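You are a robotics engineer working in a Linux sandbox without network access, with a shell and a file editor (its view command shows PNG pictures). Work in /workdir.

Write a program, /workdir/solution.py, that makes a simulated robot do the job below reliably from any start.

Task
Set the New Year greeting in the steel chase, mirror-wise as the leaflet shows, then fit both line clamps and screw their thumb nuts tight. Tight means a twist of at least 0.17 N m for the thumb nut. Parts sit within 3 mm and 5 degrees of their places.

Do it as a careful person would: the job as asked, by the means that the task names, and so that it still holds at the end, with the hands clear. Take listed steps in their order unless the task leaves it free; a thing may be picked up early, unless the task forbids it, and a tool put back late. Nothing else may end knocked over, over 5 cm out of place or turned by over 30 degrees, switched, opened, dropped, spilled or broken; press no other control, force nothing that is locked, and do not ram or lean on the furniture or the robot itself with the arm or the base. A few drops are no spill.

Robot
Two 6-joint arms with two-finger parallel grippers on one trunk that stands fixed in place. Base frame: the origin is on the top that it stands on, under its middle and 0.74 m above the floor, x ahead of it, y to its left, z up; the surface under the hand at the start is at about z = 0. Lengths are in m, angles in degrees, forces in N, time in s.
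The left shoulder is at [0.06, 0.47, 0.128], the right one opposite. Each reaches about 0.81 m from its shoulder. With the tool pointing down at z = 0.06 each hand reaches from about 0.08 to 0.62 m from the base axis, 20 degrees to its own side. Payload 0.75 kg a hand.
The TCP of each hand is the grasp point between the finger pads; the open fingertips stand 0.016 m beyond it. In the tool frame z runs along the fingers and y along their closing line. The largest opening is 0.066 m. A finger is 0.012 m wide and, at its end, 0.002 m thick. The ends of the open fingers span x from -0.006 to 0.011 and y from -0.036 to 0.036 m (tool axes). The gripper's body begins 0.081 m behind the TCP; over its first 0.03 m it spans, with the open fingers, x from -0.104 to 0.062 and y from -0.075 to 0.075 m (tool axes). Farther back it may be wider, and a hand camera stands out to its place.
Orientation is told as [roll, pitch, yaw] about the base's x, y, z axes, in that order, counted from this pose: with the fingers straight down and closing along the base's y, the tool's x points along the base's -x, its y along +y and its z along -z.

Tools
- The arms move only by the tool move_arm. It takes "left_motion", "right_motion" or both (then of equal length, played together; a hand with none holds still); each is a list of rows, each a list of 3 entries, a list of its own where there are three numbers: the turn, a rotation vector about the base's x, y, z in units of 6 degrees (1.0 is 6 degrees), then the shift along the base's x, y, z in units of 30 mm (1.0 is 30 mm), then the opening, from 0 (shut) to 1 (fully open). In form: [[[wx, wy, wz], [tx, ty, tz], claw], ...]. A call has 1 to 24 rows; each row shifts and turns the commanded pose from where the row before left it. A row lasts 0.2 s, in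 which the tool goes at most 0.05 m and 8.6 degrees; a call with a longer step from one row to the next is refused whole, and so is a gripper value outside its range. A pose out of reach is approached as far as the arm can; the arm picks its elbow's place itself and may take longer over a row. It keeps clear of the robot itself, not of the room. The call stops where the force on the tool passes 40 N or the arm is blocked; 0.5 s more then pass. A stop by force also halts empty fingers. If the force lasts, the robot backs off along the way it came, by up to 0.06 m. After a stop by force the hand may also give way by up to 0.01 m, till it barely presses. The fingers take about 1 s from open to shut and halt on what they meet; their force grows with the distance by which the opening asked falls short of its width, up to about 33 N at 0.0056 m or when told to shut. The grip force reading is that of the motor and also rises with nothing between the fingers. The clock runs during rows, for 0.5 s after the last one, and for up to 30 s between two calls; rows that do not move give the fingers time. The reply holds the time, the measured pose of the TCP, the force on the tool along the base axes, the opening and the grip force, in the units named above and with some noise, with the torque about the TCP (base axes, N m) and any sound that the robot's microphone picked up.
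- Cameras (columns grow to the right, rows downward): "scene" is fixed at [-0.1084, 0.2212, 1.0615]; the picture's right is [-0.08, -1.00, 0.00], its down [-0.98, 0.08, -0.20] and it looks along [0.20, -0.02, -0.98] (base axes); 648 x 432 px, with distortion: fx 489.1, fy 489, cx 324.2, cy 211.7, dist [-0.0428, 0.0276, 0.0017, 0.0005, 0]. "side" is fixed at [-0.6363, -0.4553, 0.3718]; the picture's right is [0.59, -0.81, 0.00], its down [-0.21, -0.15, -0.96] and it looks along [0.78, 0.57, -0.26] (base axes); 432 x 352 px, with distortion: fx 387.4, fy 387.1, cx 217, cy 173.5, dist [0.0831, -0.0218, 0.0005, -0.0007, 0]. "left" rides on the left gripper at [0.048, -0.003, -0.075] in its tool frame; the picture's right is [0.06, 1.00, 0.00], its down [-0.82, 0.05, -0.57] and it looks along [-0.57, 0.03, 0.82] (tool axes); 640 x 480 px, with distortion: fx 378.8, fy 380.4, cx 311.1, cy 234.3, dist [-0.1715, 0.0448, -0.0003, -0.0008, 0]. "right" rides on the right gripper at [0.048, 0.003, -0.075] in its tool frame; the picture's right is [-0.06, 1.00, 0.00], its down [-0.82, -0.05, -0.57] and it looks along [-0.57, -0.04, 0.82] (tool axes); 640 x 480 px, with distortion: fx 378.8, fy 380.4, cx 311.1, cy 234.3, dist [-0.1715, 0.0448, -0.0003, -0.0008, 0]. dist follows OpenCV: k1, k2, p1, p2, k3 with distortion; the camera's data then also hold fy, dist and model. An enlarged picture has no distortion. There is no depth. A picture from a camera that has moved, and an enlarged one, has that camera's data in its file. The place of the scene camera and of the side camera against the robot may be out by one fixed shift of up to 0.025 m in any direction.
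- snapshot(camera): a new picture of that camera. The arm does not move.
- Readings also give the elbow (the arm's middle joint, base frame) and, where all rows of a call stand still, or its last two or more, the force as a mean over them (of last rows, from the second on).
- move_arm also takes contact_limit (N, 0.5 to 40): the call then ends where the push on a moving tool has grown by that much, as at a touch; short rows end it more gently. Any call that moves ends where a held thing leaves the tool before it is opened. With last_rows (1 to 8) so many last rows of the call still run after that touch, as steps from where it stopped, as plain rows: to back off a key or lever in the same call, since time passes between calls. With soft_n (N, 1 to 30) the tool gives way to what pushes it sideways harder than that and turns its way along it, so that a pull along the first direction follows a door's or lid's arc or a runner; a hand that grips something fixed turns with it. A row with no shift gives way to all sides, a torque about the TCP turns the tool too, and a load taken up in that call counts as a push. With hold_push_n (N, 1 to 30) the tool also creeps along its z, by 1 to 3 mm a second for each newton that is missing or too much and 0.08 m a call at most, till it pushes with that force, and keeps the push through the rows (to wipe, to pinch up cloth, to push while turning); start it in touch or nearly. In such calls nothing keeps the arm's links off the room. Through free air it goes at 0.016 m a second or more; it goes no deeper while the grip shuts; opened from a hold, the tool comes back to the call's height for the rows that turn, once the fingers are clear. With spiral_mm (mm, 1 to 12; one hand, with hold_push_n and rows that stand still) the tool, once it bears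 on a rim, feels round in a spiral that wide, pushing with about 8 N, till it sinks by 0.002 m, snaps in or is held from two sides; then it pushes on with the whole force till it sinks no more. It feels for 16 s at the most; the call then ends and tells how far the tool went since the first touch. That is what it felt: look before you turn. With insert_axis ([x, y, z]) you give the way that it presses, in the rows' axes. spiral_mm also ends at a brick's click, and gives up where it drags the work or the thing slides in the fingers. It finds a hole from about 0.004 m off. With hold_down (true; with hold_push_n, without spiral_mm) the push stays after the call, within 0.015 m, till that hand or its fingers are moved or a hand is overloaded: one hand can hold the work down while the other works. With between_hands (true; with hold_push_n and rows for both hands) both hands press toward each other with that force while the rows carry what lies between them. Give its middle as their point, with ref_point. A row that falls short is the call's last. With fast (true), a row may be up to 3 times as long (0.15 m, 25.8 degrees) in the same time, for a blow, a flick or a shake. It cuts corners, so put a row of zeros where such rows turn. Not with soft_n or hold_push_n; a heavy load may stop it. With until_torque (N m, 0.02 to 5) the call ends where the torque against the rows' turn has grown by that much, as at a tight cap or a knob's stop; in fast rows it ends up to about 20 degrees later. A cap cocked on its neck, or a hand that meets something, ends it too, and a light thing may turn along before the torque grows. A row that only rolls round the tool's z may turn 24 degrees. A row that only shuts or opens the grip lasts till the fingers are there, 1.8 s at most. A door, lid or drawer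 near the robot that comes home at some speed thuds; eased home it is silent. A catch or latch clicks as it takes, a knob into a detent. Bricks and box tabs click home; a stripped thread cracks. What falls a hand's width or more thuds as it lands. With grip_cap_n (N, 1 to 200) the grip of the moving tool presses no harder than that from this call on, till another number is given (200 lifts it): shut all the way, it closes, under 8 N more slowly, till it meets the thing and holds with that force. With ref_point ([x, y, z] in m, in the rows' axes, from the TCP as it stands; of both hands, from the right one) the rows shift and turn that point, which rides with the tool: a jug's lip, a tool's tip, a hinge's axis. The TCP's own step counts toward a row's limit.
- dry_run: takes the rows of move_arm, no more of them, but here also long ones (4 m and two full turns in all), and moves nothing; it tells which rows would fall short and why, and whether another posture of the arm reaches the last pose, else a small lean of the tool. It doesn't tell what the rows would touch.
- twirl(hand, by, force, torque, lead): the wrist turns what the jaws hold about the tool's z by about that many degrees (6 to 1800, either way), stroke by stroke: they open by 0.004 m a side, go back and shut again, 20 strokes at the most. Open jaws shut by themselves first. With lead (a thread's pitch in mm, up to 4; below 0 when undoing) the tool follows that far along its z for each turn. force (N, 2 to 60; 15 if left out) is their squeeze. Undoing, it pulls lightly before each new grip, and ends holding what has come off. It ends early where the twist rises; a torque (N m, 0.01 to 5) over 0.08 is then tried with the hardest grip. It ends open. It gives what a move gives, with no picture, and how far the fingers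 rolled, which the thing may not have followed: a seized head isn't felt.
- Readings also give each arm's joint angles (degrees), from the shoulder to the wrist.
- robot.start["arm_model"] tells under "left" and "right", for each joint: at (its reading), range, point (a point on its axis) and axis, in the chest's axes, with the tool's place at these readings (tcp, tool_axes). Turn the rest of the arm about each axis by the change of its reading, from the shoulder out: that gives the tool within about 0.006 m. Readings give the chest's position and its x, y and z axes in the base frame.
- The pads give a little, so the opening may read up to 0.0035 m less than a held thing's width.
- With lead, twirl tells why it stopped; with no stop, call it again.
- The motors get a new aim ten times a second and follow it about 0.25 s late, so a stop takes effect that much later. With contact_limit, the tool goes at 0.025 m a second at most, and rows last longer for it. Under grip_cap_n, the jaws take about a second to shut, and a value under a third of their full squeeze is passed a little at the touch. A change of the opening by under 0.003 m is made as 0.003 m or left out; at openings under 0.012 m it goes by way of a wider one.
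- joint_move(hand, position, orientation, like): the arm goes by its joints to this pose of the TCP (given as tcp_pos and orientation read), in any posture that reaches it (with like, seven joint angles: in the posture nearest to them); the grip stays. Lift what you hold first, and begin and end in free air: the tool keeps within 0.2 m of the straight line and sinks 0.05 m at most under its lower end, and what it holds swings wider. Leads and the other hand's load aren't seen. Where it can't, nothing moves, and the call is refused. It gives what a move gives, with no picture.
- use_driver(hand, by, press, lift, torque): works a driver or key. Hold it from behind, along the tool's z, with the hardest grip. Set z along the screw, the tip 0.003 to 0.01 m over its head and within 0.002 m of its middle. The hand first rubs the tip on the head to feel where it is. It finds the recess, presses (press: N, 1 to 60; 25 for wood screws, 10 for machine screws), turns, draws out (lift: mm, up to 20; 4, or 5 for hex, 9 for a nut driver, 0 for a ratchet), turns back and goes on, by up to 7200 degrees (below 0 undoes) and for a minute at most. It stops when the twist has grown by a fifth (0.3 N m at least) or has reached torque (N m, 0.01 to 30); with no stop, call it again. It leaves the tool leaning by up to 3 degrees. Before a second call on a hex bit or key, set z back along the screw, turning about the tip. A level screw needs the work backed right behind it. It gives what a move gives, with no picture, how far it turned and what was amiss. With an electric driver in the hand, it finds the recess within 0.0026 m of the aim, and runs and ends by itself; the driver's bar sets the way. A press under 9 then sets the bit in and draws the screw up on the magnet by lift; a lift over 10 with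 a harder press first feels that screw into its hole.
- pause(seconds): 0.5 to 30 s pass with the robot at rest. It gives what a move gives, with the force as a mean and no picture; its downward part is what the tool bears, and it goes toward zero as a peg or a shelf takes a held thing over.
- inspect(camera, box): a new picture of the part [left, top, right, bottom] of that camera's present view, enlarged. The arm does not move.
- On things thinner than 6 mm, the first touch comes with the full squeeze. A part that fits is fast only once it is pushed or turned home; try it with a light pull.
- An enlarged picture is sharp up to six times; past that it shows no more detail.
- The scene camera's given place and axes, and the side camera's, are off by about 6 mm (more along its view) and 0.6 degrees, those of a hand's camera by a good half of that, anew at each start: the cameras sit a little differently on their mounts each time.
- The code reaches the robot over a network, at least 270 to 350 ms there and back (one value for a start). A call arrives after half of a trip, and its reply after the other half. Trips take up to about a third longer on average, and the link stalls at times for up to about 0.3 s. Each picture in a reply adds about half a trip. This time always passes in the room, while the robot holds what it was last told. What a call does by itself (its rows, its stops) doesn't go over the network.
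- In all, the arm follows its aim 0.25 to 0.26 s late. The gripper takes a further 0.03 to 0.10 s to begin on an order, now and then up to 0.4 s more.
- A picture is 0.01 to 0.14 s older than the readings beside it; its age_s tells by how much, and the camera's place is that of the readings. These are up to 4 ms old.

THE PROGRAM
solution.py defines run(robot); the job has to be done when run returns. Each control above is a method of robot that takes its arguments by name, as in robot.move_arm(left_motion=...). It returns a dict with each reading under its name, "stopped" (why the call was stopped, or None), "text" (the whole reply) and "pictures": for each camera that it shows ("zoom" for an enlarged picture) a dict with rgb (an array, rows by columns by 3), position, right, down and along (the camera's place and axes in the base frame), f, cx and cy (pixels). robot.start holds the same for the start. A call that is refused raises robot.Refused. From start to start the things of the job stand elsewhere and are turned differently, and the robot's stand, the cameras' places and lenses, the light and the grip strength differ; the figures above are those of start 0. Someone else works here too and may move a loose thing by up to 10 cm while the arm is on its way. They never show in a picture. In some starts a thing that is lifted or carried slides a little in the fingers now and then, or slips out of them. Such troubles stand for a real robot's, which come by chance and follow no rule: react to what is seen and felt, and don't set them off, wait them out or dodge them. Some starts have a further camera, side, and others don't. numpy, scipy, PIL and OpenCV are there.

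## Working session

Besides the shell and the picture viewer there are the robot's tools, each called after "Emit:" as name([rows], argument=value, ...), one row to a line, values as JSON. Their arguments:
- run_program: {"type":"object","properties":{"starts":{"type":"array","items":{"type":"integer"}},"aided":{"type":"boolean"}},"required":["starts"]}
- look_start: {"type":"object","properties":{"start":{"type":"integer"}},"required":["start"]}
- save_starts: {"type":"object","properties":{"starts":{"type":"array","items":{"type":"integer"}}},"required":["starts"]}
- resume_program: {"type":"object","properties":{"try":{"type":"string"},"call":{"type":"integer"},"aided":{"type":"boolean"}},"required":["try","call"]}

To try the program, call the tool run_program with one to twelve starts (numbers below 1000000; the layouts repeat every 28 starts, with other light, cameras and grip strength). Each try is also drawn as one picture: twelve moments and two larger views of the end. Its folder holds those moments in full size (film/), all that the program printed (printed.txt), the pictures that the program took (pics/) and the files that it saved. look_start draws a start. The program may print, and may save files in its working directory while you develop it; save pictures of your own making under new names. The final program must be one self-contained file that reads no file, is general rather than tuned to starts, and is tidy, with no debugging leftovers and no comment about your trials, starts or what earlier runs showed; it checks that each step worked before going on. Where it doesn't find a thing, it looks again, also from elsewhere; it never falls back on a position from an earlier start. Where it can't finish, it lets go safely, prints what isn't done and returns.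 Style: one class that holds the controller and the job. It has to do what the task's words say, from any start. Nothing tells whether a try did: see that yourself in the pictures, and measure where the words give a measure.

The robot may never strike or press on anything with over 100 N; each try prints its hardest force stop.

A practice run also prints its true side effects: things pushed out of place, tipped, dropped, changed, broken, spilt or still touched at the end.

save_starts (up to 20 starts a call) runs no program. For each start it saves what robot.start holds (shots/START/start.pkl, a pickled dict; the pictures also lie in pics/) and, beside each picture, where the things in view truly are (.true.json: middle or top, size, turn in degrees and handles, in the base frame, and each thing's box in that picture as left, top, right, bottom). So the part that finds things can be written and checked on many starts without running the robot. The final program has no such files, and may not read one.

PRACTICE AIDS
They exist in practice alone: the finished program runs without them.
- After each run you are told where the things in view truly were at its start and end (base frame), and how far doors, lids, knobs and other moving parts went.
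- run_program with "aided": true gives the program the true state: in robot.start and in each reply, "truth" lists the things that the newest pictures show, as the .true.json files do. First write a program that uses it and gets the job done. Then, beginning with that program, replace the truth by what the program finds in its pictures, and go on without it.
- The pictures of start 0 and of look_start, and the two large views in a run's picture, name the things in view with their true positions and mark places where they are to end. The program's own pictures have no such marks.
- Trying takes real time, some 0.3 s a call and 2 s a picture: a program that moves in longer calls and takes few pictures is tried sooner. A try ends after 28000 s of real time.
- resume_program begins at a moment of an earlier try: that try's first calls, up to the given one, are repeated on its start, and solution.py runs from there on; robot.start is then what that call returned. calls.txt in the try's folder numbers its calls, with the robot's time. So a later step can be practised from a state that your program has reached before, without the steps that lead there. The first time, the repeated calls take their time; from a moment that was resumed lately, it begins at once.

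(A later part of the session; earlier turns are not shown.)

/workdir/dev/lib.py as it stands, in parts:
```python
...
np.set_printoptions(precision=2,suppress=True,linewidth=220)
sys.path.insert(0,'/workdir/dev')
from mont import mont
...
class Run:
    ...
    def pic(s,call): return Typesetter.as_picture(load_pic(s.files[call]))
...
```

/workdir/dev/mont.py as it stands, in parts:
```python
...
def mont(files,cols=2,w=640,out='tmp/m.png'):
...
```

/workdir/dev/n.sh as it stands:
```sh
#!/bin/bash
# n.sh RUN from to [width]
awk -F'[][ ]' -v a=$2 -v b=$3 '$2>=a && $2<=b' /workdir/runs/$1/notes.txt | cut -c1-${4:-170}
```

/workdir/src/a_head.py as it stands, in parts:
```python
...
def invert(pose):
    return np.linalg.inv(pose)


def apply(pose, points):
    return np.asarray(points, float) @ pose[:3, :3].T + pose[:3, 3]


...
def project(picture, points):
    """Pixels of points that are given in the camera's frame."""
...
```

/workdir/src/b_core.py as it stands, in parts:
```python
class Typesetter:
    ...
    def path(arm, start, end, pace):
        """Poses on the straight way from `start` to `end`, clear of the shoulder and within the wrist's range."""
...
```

```bash
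cd /workdir; dev/n.sh 024_start38 84 135 | grep -v "track chase\|arrive" | sed 's/  */ /g' | cut -c1-130 | head -30; dev/n.sh 024_start37 204 225 | sed 's/  */ /g' | cut -c1-130; dev/n.sh 019_start0 276 300 | sed 's/  */ /g' | cut -c1-130
```

```text
[85 126s] track space OK sh 0.98 vis 1.00 like 1.00 surp 1.6 [-0.3 -0.1 0.2 -0. -0.1 0.2]
[87 128s] track space OK sh 0.81 vis 1.00 like 1.00 surp 2.6 [ 1.6 -0.3 2.1 0.1 0.1 -0. ]
[88 130s] picked [-0.2 0. -0.8] op 17.1 N 19.6
[90 134s] STOP stopped in row 6 (right hand): the held thing left the tool; the commanded pose is now the
[90 134s] SETBACK the space slipped out
[90 134s] STEP 0 space
[94 138s] spot [160. -40.] 90 space:0.57@174,-70,8/91
[98 146s] plan left space cost 0.4 head -0 tilt 0 [ 34.3 220.8]
[101 151s] spot [ 34.3 221.2] 16 space:0.47@33,220,7/90
[101 151s] track space OK sh 0.96 vis 1.00 like 1.00 surp 0.5 [ 0.8 0.1 -1.9 0. 0. -0. ]
[103 153s] track space OK sh 0.96 vis 1.00 like 1.00 surp 1.0 [-0.4 -0.1 0.4 0. 0. 0.2]
[105 155s] track space OK sh 0.98 vis 1.00 like 1.00 surp 0.8 [-0.4 0.1 0.5 -0. 0.1 0. ]
[106 157s] picked [ 0.6 0. -0.8] op 17.1 N 19.9
[108 161s] STOP stopped in row 7 (left hand): the held thing left the tool; the commanded pose is now the 
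[108 161s] SETBACK the space slipped out
[108 161s] STEP 0 space
[112 164s] spot [100. 60.] 90 space:0.44@152,-24,8/101
[116 172s] plan right space cost 1.3 head 180 tilt 0 [153.9 -33.1]
[119 177s] spot [152.1 -23.6] 16 
[119 177s] spot [152.1 -23.6] 110 space:0.51@172,-72,15/91
[119 177s] SETBACK the space is not where it was
[120 182s] STEP 0 space
[124 189s] spot [160. -20.] 90 space:0.53@174,-71,8/91
[128 194s] spot [ 92. -16.6] 90 space:0.42@177,-71,8/90
[132 200s] spot [ 45. -40.] 90 
[204 287s] STOP stopped in row 8 (left hand): the held thing left the tool; the commanded pose is now the 
[204 287s] SETBACK the Y slipped out
[204 287s] STEP 5 Y
[208 291s] spot [200. 80.] 90 P:0.87@189,71,8/-123 P:0.85@181,58,8/-123 A:0.83@172,45,8/-123 H:0.82@163,31,8/57
[212 297s] spot [131.2 79.4] 90 P:0.85@181,59,8/-124 H:0.83@163,31,8/57 A:0.83@172,45,8/-123 P:0.81@189,71,8/-123
[216 304s] spot [80. 90.] 90 H:0.76@163,30,8/57 space:0.33@155,20,8/55
[220 310s] spot [161.7 175. ] 90 
[224 316s] spot [160. 190.] 90 6:0.87@228,270,7/-90
[276 386s] STOP stopped in row 6 (right hand): the held thing left the tool; the commanded pose is now the
[276 386s] SETBACK the 7 slipped out
[277 388s] STEP 8 7
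[281 390s] spot [100. -60.] 90 
[285 396s] spot [ 36.6 -61.4] 90 
[289 402s] spot [ 24. -120.] 90 
[293 408s] spot [ 124. -145.3] 90 nut:0.52@147,-67,8/0
[297 414s] spot [191.1 -86.7] 90 H:0.82@206,-17,8/79 A:0.67@210,0,8/-102 space:0.51@203,-31,8/78
```

```bash
cd /workdir; python - <<'E'
import sys;sys.path.insert(0,'/workdir/dev')
from lib import *
ims=[]
for run,calls in(('024_start38',(94,112,119)),('024_start37',(208,220)),('019_start0',(285,)),('024_start53',(397,429)),('024_start48',(404,))):
    R=Run(run)
    for c in calls:
        im=cv2.imread(R.files[c]);cv2.putText(im,f'{run} {c}',(5,20),0,.7,(255,0,255),2);ims.append(im)
mont(ims,3,600)
E
```

```text
(no output)
```

View /workdir/tmp/m.png

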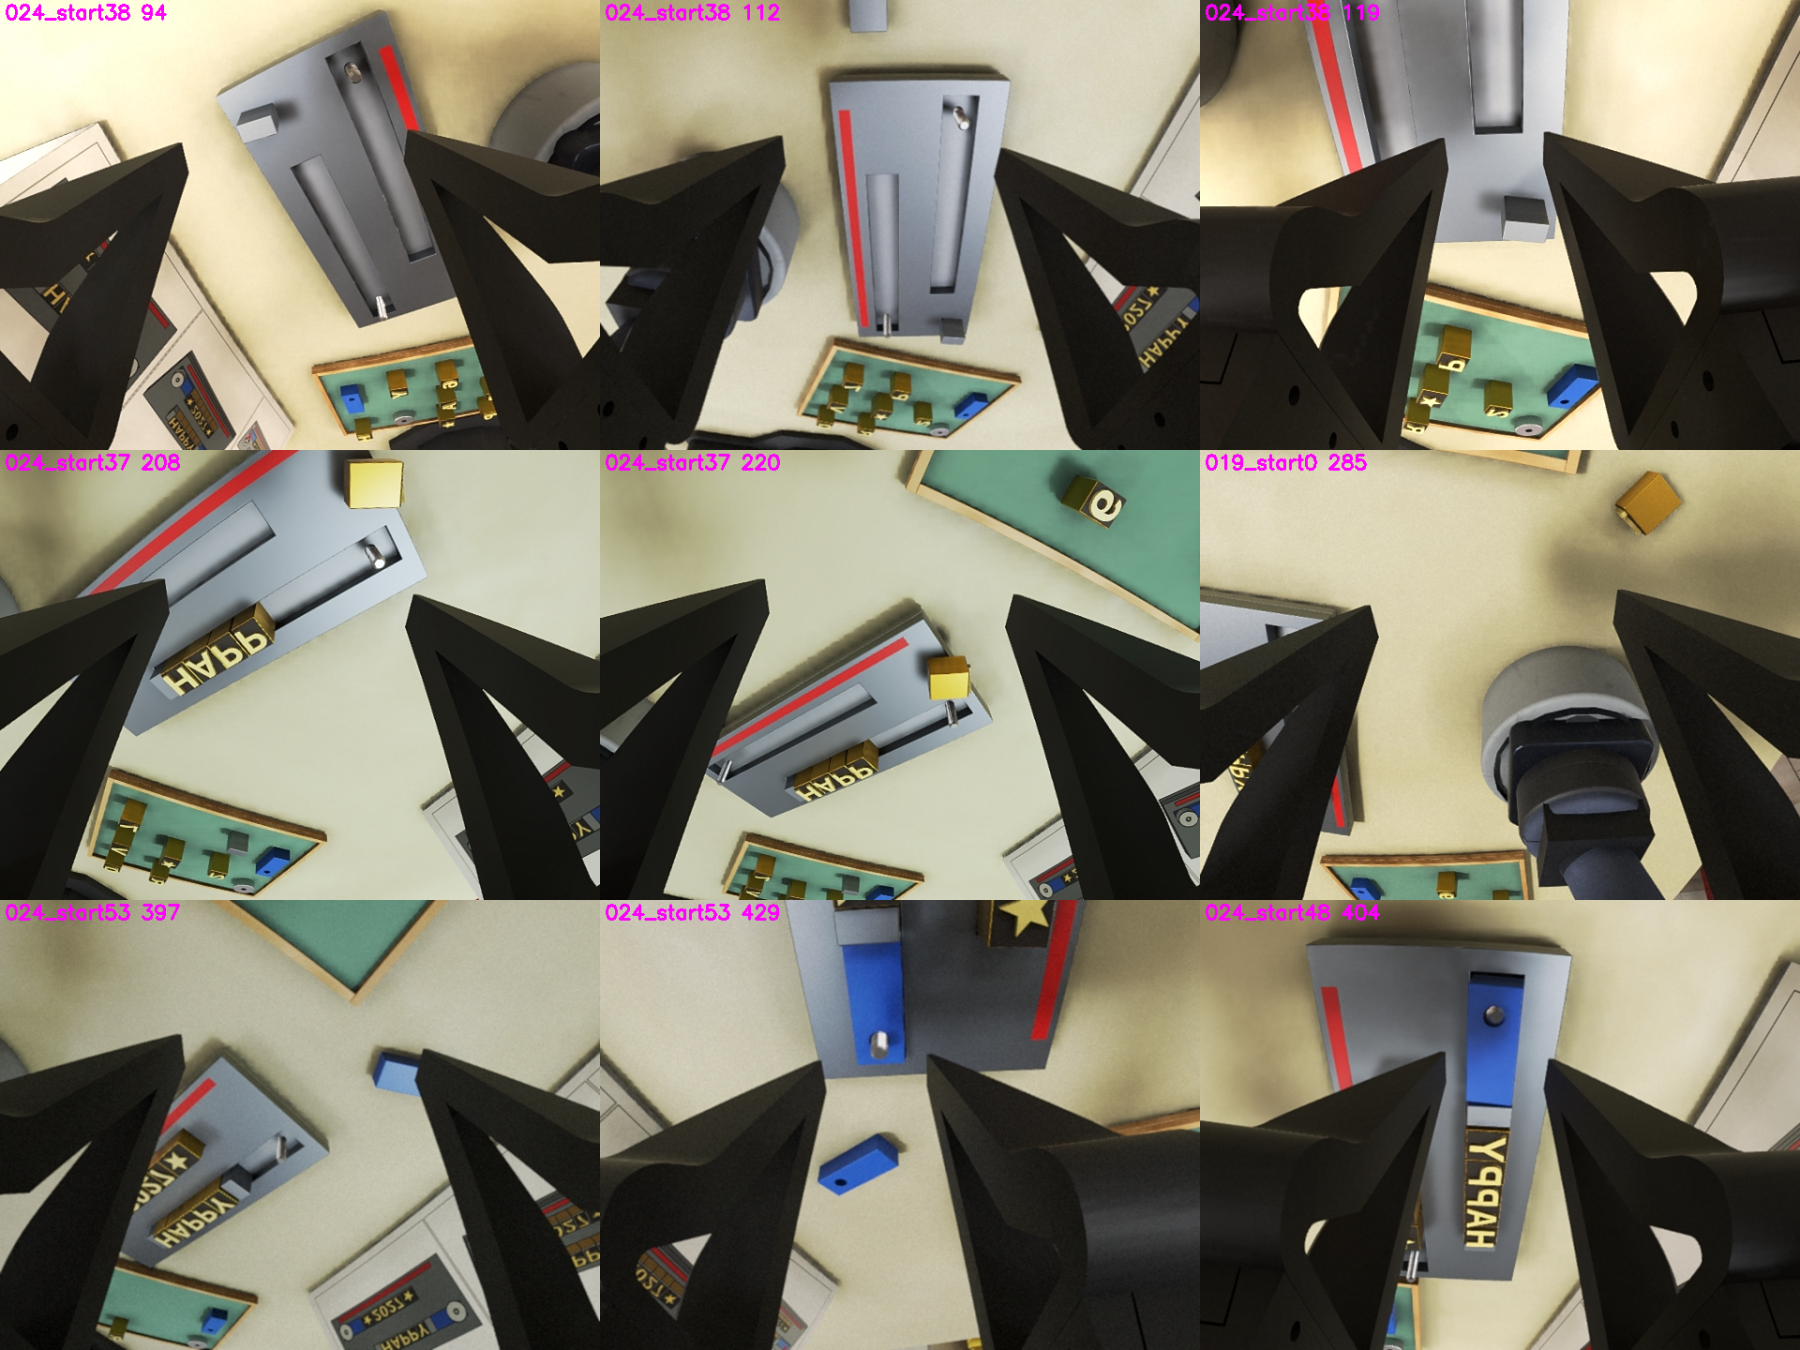

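```bash
cd /workdir; python - <<'E'
import sys;sys.path.insert(0,'/workdir/dev')
from lib import *
R=Run('024_start38')
for t in R.L['truths'][112]:
    if 'spacer' in t['name'] or 'clamp' in t['name'] or 'h type' in t['name']: print({k:v for k,v in t.items() if k!='box'})
ims=[]
for run,P in(('024_start37',(206,155,24)),('019_start0',(-28,-128,8)),('024_start38',(82,139,5)),('024_start38',(174,-70,26))):
    R=Run(run);out=[]
    for f in R.fits:
        if f['kind']=='camera' and f['call']>{'024_start37':204,'019_start0':276,'024_start38':108}[run]:
            p=R.pic(f['call']);q=apply(invert(f['tool']@f['seat']),P);px=project(p,q)
            if q[2]>20 and 50<px[0]<590 and 50<px[1]<430 and (px[1]<150 or abs(px[0]-320)<60):
                im=cv2.imread(R.files[f['call']]);x,y=px.astype(int);im=cv2.resize(im[y-50:y+50,x-50:x+50],None,fx=2,fy=2,interpolation=cv2.INTER_CUBIC)
                cv2.putText(im,f"{f['call']}",(3,14),0,.5,(255,0,255),1);out.append(im)
    print(run,len(out));out=[out[i] for i in np.linspace(0,len(out)-1,8).astype(int)];ims.append(np.hstack(out))
cv2.imwrite('tmp/m.png',np.vstack(ims))
E
```

```text
{'name': 'blank spacer', 'centre': [0.174, -0.07, 0.026], 'size': [0.01, 0.018, 0.019], 'yaw': -89.0, 'tilt': 0, 'foot_top_z': [0.016, 0.035]}
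{'name': 'letter h type', 'centre': [0.185, 0.326, 0.019], 'size': [0.017, 0.018, 0.023], 'yaw': -90.0, 'tilt': 0, 'foot_top_z': [0.007, 0.03]}
{'name': 'blank spacer', 'centre': [0.082, 0.139, 0.005], 'size': [0.01, 0.018, 0.019], 'yaw': -80.0, 'tilt': 90, 'foot_top_z': [0.0, 0.01]}
{'name': 'line clamp', 'centre': [0.185, 0.251, 0.013], 'size': [0.046, 0.018, 0.012], 'yaw': -90.0, 'tilt': 0, 'foot_top_z': [0.007, 0.019]}
{'name': 'line clamp', 'centre': [0.242, -0.227, 0.013], 'size': [0.046, 0.018, 0.012], 'yaw': -103.0, 'tilt': 0, 'foot_top_z': [0.007, 0.019]}
024_start37 8
019_start0 7
024_start38 12
024_start38 12
```

View /workdir/tmp/m.png

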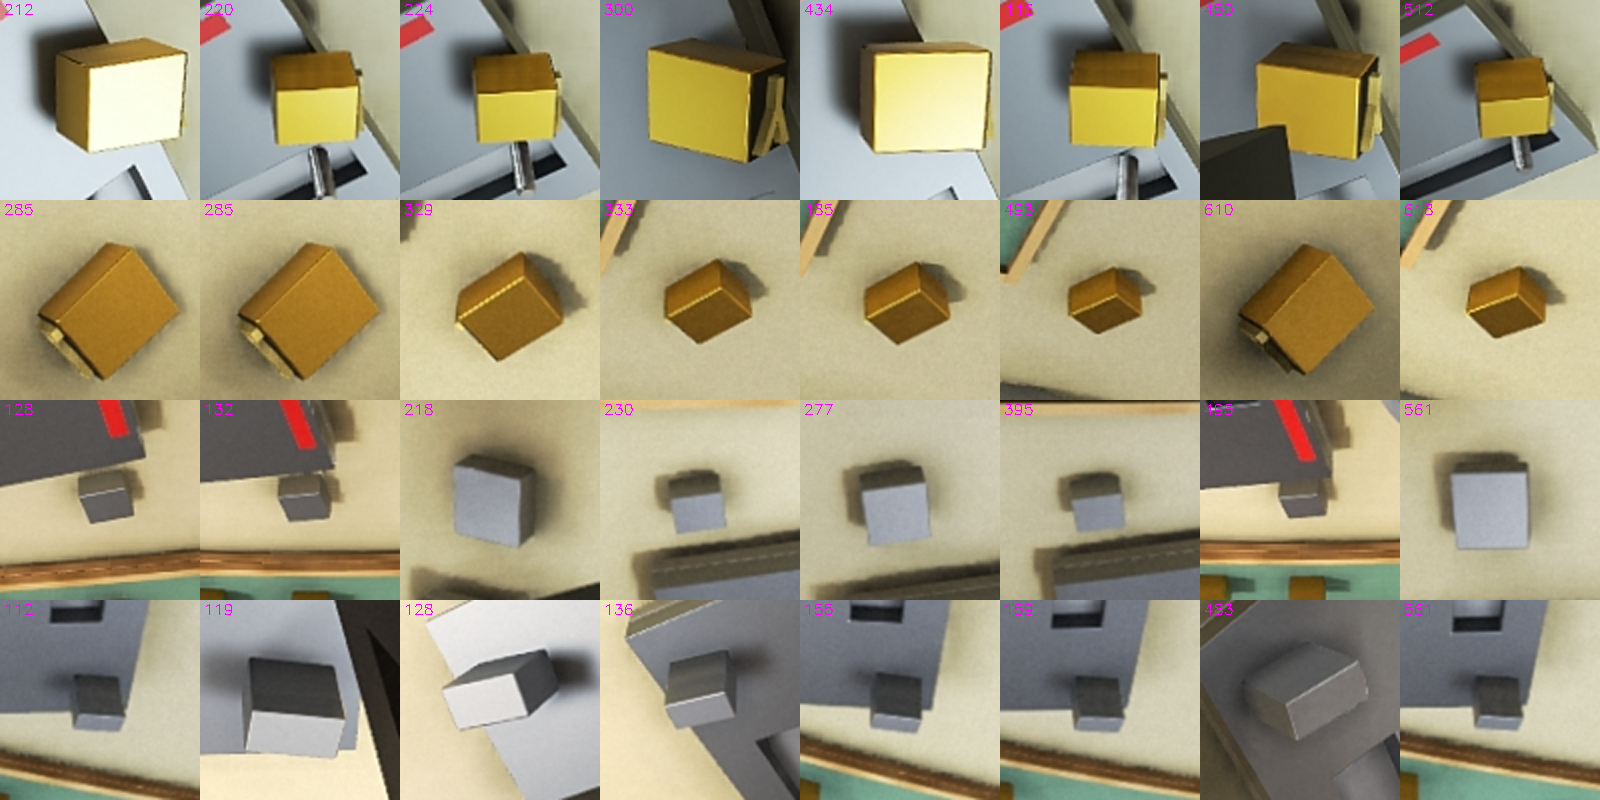

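```bash
cd /workdir && wc src/*.py dev/*.py | tail -50 && cat src/a_head.py
```

```text
    41    111   2394 dev/base0.py
    11     28    814 dev/coarse.py
    15     45   1090 dev/creep.py
     8     37    563 dev/ed.py
    69    153   4296 dev/exp1.py
    24     54   1310 dev/exp10.py
    21     42   1209 dev/exp11.py
    87    195   5442 dev/exp2.py
   113    237   6974 dev/exp3.py
    24     72   1387 dev/exp4.py
    96    209   6022 dev/exp5.py
   125    261   7627 dev/exp6.py
   137    287   8286 dev/exp7.py
    40    141   2128 dev/exp8.py
    27     60   1321 dev/exp9.py
    20     71   1526 dev/fake.py
    45    139   2878 dev/fing.py
    43    141   2651 dev/fing2.py
     8     22    380 dev/four.py
    80    186   4730 dev/geo.py
    26     67   1833 dev/glyph0.py
    46    126   3465 dev/glyph1.py
    40    122   3013 dev/glyph2.py
    23     80   1557 dev/k1.py
    10     28    578 dev/k2.py
    10     32    468 dev/k3.py
    12     45    539 dev/k4.py
     7     28    352 dev/lag2.py
    19     62   1004 dev/lag3.py
    22     57   1246 dev/lag4.py
    38    108   2522 dev/lagfit.py
     6     60    520 dev/lay.py
    21     75   1456 dev/lib.py
    15     39    743 dev/mont.py
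    14     49    974 dev/plot.py
    22     96   1609 dev/reach.py
    16     62   1126 dev/refit.py
    13     32    671 dev/sheet.py
    17     71   1065 dev/show.py
    30    104   2118 dev/spot1.py
    31    114   2026 dev/spot2.py
    18     56   1318 dev/spot3.py
    21    120   1795 dev/spot4.py
    10     24    612 dev/t1.py
    71    285   4147 dev/tail.py
   122    431   7585 dev/tail2.py
    15     45    754 dev/top.py
    16     79   1017 dev/trace.py
    31    105   2224 dev/tray1.py
  3238  13373 188035 total
"""Set "HAPPY 2027" mirror-wise in the chase, fit both line clamps and tighten their nuts.

Lengths are in millimetres and poses are 4x4 matrices. A thing's frame lies in the middle of its
foot, x along the line of type and y toward the head of the letter.

One Kalman filter holds the joint offsets of both arms, the seats of the hand cameras and the poses
of all things. It is fed by fitting known outlines to the edges in the hand cameras' pictures.
"""
import re
from types import SimpleNamespace as Record

import cv2
import numpy as np
from scipy.linalg import block_diag
from scipy.spatial.transform import Rotation

# The two lines, each from the closed end of its slot; `way` is the side of that end along x.
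LINES = (Record(y=21.0, way=1, kinds=("space", "H", "A", "P", "P", "Y", "space")),
         Record(y=-21.0, way=-1, kinds=("star", "7", "2", "0", "2", "star")))
NUT_TORQUE = 0.17

CHASE_TOP, SLOT_FLOOR, SLOT_HALF, SLOT_END, SLOT_BACK = 15.0, 8.0, 9.5, 51.0, 97.0
STUD_X, STUD_TOP, PITCH = 86.0, 29.0, 1.0
NUT_START, NUT_SEAT = 26.5, 20.0
FELT, DEPTH, RELIEF, CLAMP_HOLE = 7.0, 17.7, 2.2, 12.3
SIZES = {"chase": (210.0, 92.0, CHASE_TOP), "space": (9.8, DEPTH, 19.0),
         "clamp": (45.5, DEPTH, 12.0), "nut": (24.6, 24.6, 8.0)}
WIDTHS = {"H": 17.0, "A": 17.5, "P": 14.3, "Y": 16.2, "star": 22.8, "2": 13.6, "0": 13.9,
          "7": 12.9, "6": 14.7, "R": 15.2, "V": 18.0}
SIZES.update({kind: (width, DEPTH, 23.0) for kind, width in WIDTHS.items()})
PIECES = [kind for kind in SIZES if kind != "chase"]
REPEATS = {"H": 180, "0": 180, "space": 180, "nut": 10}  # degrees after which a piece looks the same
GRIP_DEPTHS = {"space": 9.0, "clamp": 6.0, "nut": 6.0, **dict.fromkeys(WIDTHS, 11.0)}

# Outlines of the raised, mirrored faces; the face lies to the left, and "/" begins a counter.
GLYPHS = {
    "H": "-7.1,7.2 -7.1,-7.2 -3.5,-7.2 -3.5,-1 3.5,-1 3.5,-7.2 7.1,-7.2 7.1,7.2 3.5,7.2 3.5,1.5 "
         "-3.5,1.5 -3.5,7.2",
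    "A": "-1.9,7.2 -7.35,-7.2 -4.25,-7.2 -2.8,-3.5 2.8,-3.5 4.25,-7.2 7.35,-7.2 1.9,7.2 / "
         "0,4.9 2.1,-1.2 -2.1,-1.2",
    "P": "-4.3,6.2 -5.3,5.1 -5.8,3.4 -5.7,1.4 -4.9,-.4 -3.6,-1.5 -2,-2.1 2.75,-2.1 2.75,-7.2 "
         "5.75,-7.2 5.75,7.2 -1.5,7.2 -3.1,6.9 / "
         "2.75,4.8 2.75,.2 -1,.2 -2.2,.8 -2.8,2.1 -2.7,3.6 -2,4.4 -.8,4.8",
    "Y": "-6.75,7.2 -1.55,-1.3 -1.55,-7.2 1.55,-7.2 1.55,-1.3 6.75,7.2 3.55,7.2 0,1.2 -3.55,7.2",
    "star": "-7.55,1.8 -3.15,-1.8 -4.7,-7.15 0,-4.05 4.7,-7.15 3.15,-1.8 7.55,1.8 1.95,2 0,7.2 "
            "-1.95,2",
    "2": "-3.4,6.5 -4.5,5.5 -5.1,4.2 -5,1.8 -3.7,-.1 .4,-3.2 1.7,-4.8 -5.35,-4.8 -5.35,-7.2 "
         "5.35,-7.2 5.35,-5.2 4.5,-3.7 2.4,-1.6 -1.2,1.4 -2.1,3 -1.7,4.2 -.4,4.9 1.3,4.6 2.2,3 "
         "5.25,3.1 4.7,5.1 3.2,6.6 1.3,7.2 -1.6,7.1",
    "0": "0,7.25 -2.6,6.75 -4.25,5.5 -5.2,3.5 -5.6,0 -5.2,-3.5 -4.15,-5.5 -2.5,-6.75 0,-7.25 "
         "2.5,-6.75 4.15,-5.5 5.2,-3.5 5.6,0 5.2,3.5 4.25,5.5 2.6,6.75 / "
         "0,5.1 1.3,4.7 2.05,3.4 2.35,0 2.05,-3.4 1.3,-4.6 0,-5 -1.3,-4.6 -2.05,-3.4 -2.35,0 "
         "-2.05,3.4 -1.3,4.7",
    "7": "-5.05,7.2 -5.05,4.9 -2.7,1.2 -1.3,-1.6 -.45,-4.2 -.15,-7.2 2.85,-7.2 2.6,-4.4 1.75,-1.7 "
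         ".55,.6 -2.25,4.85 5.05,4.85 5.05,7.2",
    "6": "-2.2,7 -4.4,6 -5.4,4 -2.4,3.6 -1.2,4.9 .9,4.8 2.3,3.2 2.6,.7 -.2,2 -3.8,1.4 -5.7,-.8 "
         "-5.8,-3.8 -3.8,-6.4 -.6,-7.2 3.2,-6.4 5.5,-3.4 5.9,1.4 4.4,5.2 1.6,7 / "
         "-.8,-.1 1.5,-.4 2.4,-2.2 1.8,-4.2 0,-5 -2,-4.2 -2.5,-2",
    "R": "-3.9,6.4 -5.2,4.7 -5.5,2.1 -4.6,.2 -2.6,-1.2 -6.1,-7.2 -3.1,-7.2 .1,-1.7 3.25,-1.7 "
         "3.25,-7.2 6.1,-7.2 6.1,7.2 -1.3,7.2 / -2.5,3.8 -1.1,4.8 3.25,4.8 3.25,.6 -1.3,.6 -2.7,2.1",
    "V": "-7.6,7.2 -1.75,-7.2 1.75,-7.2 7.6,7.2 4.1,7.2 0,-4.6 -4.1,7.2",
}

# What grows toward the inside of an outline, as a mix of red, green and blue; "any" has no sign.
COLOURS = {"light": (.58, .58, .58), "dark": (-.58, -.58, -.58), "red": (1, -.5, -.5),
           "steel": (-.5, -.5, 1), "blue": (-1, 0, 1), "green": (-1, 1, 0), "any": (0, 0, 0)}

# The gripper, in the tool frame. Finger edges: outer, tip, tip and back, for a shut +y finger.
FULL_OPENING, WRIST = 66.0, 200.0
TIP = np.array([3.5, 0.0, 15.3])
FINGER_EDGES = (((14.2, 15.7, -14), (8.7, 1.6, 15.5)), ((9.5, 0, 15.37), (-1, -.11, 15.2)),
                ((-1, -.11, 15.2), (-11.9, 2.96, -14)))
FINGER_COVER = ((11, -1, 17), (-2, -1, 17), (-26, 4, -40), (-15, 60, -45), (14, 75, -30),
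                (17, 22, -22), (11, 3, 17))
DOWN = np.diag([-1.0, 1.0, -1.0, 1.0])
JOINTS = [0, 1, 3, 4, 5, 6]
DEGREE = np.pi / 180
CARRY, STROKE = 75.0, 320.0

# Degrees by which each joint's command has to lead it against gravity and against friction, with the
# wrist 400 mm from the shoulder, and what is added to that for each 150 mm more.
SAG = np.array([(0, 0), (-1.2, -.6), (-.2, .1), (0, 0), (-.05, -.1), (0, 0)])
FRICTION = np.array([(.13, 0), (1, .24), (.4, 0), (.02, 0), (.22, 0), (.1, 0)])

# The points of the table that a survey may have to look at.
GRID = np.mgrid[-140:660:20, -560:580:20]
TABLE = GRID.reshape(2, -1).T.astype(float)


def shift(x=0.0, y=0.0, z=0.0):
    pose = np.eye(4)
    pose[:3, 3] = x, y, z
    return pose


def step_pose(step):
    """The pose that a shift and a rotation vector stand for."""
    pose = shift(*step[:3])
    pose[:3, :3] = cv2.Rodrigues(np.array(step[3:], float))[0]
    return pose


def pose_step(pose):
    return np.r_[pose[:3, 3], Rotation.from_matrix(pose[:3, :3]).as_rotvec()]


def turn(axis, degrees):
    return step_pose(np.eye(6)[3 + "xyz".index(axis)] * degrees * DEGREE)


def frame(axes, position):
    """A pose from three roughly square axes and a position."""
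    left, _, right = np.linalg.svd(np.array(axes, float).T)
    pose = shift(*position)
    pose[:3, :3] = left @ right
    return pose


def invert(pose):
    return np.linalg.inv(pose)


def apply(pose, points):
    return np.asarray(points, float) @ pose[:3, :3].T + pose[:3, 3]


def adjoint(pose):
    axes = pose[:3, :3]
    return np.block([[axes, np.cross(pose[:3, 3], axes.T).T], [np.zeros((3, 3)), axes]])


def difference(pose, other):
    """The shift and the turn about base axes that lead from `other` to `pose`."""
    return np.r_[pose[:3, 3] - other[:3, 3], pose_step(pose @ invert(other))[3:]]


def displaced(pose, step):
    moved = step_pose(np.r_[0, 0, 0, step[3:]]) @ pose
    moved[:3, 3] = pose[:3, 3] + step[:3]
    return moved


def bearing(vector):
    return np.degrees(np.arctan2(vector[1], vector[0]))


def wrap(degrees):
    return (degrees + 180) % 360 - 180


def distances(points, others):
    """How far each of `points` lies from the nearest of `others`, seen from above."""
    others = np.reshape(others, (-1, 2))
    return np.linalg.norm(np.asarray(points)[..., None, :2] - others, axis=-1).min(-1, initial=1000)


def spread(shifts, degrees):
    return np.r_[np.broadcast_to(shifts, 3), np.broadcast_to(degrees, 3) * DEGREE]


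def rectangle(x0, x1, y0, y1):
    return np.array([(x0, y0), (x1, y0), (x1, y1), (x0, y1)], float)


def circle(x, radius):
    angles = np.arange(24) * np.pi / 12
    return np.c_[x + radius * np.cos(angles), radius * np.sin(angles)]


def box_corners(size):
    foot = rectangle(-size[0] / 2, size[0] / 2, -size[1] / 2, size[1] / 2)
    return np.r_[np.c_[foot, np.zeros(4)], np.c_[foot, np.full(4, size[2])]]


def outline(polygon, z, colour, spacing, weight=1.0, near=1.0):
    """Edge samples round a polygon: point, tangent, colour, weight, and weight on the near side."""
    samples = []
    for start, end in zip(polygon, np.roll(polygon, -1, 0)):
        length = np.linalg.norm(end - start)
        count = max(1, round(length / spacing))
        for part in (np.arange(count) + .5) / count:
            samples.append([*(start + part * (end - start)), z, *((end - start) / length), 0,
                            *COLOURS[colour], weight, weight * near])
    return samples


def make_shape(samples, size):
    samples = np.array(samples)
    return Record(points=samples[:, :3], tangents=samples[:, 3:6], colours=samples[:, 6:9],
                  weights=samples[:, 9], near=samples[:, 10], size=np.array(size))


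def glyph_loops(kind):
    return [np.array([corner.split(",") for corner in loop.split()], float) for loop in GLYPHS[kind].split("/")]


def glyph_picture(kind, offset, half, cell):
    fine = np.zeros((4 * (2 * half + 1),) * 2, np.float32)
    loops = [((loop + offset) / cell + half) * 4 + 1.5 for loop in glyph_loops(kind)]
    cv2.fillPoly(fine, [np.round(loop).astype(np.int32) for loop in loops], 1)
    return cv2.GaussianBlur(cv2.resize(fine, None, fx=.25, fy=.25, interpolation=cv2.INTER_AREA), (0, 0), 1)


def shape_of(kind):
    """The edges by which a thing is known, all in the plane of its top."""
    width, depth, top = SIZES[kind]
    rim = rectangle(-width / 2, width / 2, -depth / 2, depth / 2)
    if kind == "chase":
        samples = outline(rim, top, "steel", 3)
        samples += outline(rectangle(-90, 90, -42.55, -36.5), top, "red", 3)
        for line in LINES:
            ends = sorted((line.way * SLOT_END, -line.way * SLOT_BACK))
            slot = rectangle(*ends, line.y - SLOT_HALF, line.y + SLOT_HALF)
            samples += outline(slot, top, "any", 3, .2)
    elif kind == "clamp":
        samples = outline(rim, top, "blue", 1.5, near=0) + outline(rim, top, "any", 3, .3)
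        samples += outline(circle(CLAMP_HOLE, 3.7)[::-1], top, "light", 1, near=.4)
    elif kind == "nut":
        samples = outline(circle(0, width / 2 - .3), top, "any", 1.5, .5)
        samples += outline(circle(0, 3.3), top, "any", 1, 1.5)
    elif kind == "space":
        samples = outline(rim - .15 * np.sign(rim), top, "any", 1)
    else:
        samples = []
        for polygon in glyph_loops(kind):
            samples += outline(polygon, top, "light", 1.2, near=.15)
        samples += outline(rim, top - RELIEF, "any", 2, .3, near=.3)
    return make_shape(samples, SIZES[kind])


def finger_shape(opening):
    """The edges of both fingertips as the hand's camera sees them against the table."""
    samples = []
    for side in (-1, 1):
        for edge in FINGER_EDGES:
            start, end = (np.array(edge) + (0, opening / 2, 0)) * (1, side, 1)
            tangent = side * (end - start) / np.linalg.norm(end - start)
            samples += [[*(start + part * (end - start)), *tangent, *COLOURS["dark"], 1, 1]
                        for part in np.linspace(.12, .88, 10)]
    return make_shape(samples, (0, 0, 0))


def project(picture, points):
    """Pixels of points that are given in the camera's frame."""
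    depth = np.maximum(points[..., 2], 1.0)
    x, y = points[..., 0] / depth, points[..., 1] / depth
    k1, k2, p1, p2, k3 = picture.dist
    r2 = np.minimum(x * x + y * y, 2.0)
    gain = 1 + r2 * (k1 + r2 * (k2 + r2 * k3))
    return np.stack([x * gain + 2 * p1 * x * y + p2 * (r2 + 2 * x * x),
                     y * gain + p1 * (r2 + 2 * y * y) + 2 * p2 * x * y], -1) * picture.focal + picture.centre


def sample(image, pixels, outside=None):
    grid = pixels.reshape(len(pixels), -1, 2).astype(np.float32)
    border = cv2.BORDER_REPLICATE if outside is None else cv2.BORDER_CONSTANT
    values = cv2.remap(image, grid, None, cv2.INTER_LINEAR, borderMode=border, borderValue=outside or 0)
    return values.reshape(pixels.shape[:-1] + image.shape[2:])


def cover(mask, pixels):
    cv2.fillPoly(mask, [np.round(np.clip(pixels, -3000, 3000)).astype(np.int32)], 0)


def is_felt(colours):
    red, green, blue = np.moveaxis(colours, -1, 0)
    return (green > 1.15 * red + 1) & (green > 1.02 * blue)


def job_steps():
    """All types, then the clamps, then the nuts, each with its place in the chase."""
    types, clamps, nuts = [], [], []
    for number, line in enumerate(LINES, 1):
        edge, before = SLOT_END, None
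        for kind in line.kinds:
            edge -= SIZES[kind][0] + .2
            place = shift(line.way * (edge + SIZES[kind][0] / 2), line.y, SLOT_FLOOR)
            types.append(Record(kind=kind, line=line, number=number, place=place, before=before, thing=None))
            before = types[-1]
        stud = shift(-line.way * STUD_X, line.y) @ turn("z", 90 + 90 * line.way)
        for steps, kind, place in ((clamps, "clamp", stud @ shift(-CLAMP_HOLE, 0, SLOT_FLOOR)),
                                   (nuts, "nut", stud @ shift(z=NUT_START))):
            steps.append(Record(kind=kind, line=line, number=number, place=place, before=before, thing=None))
    return types + clamps + nuts
```

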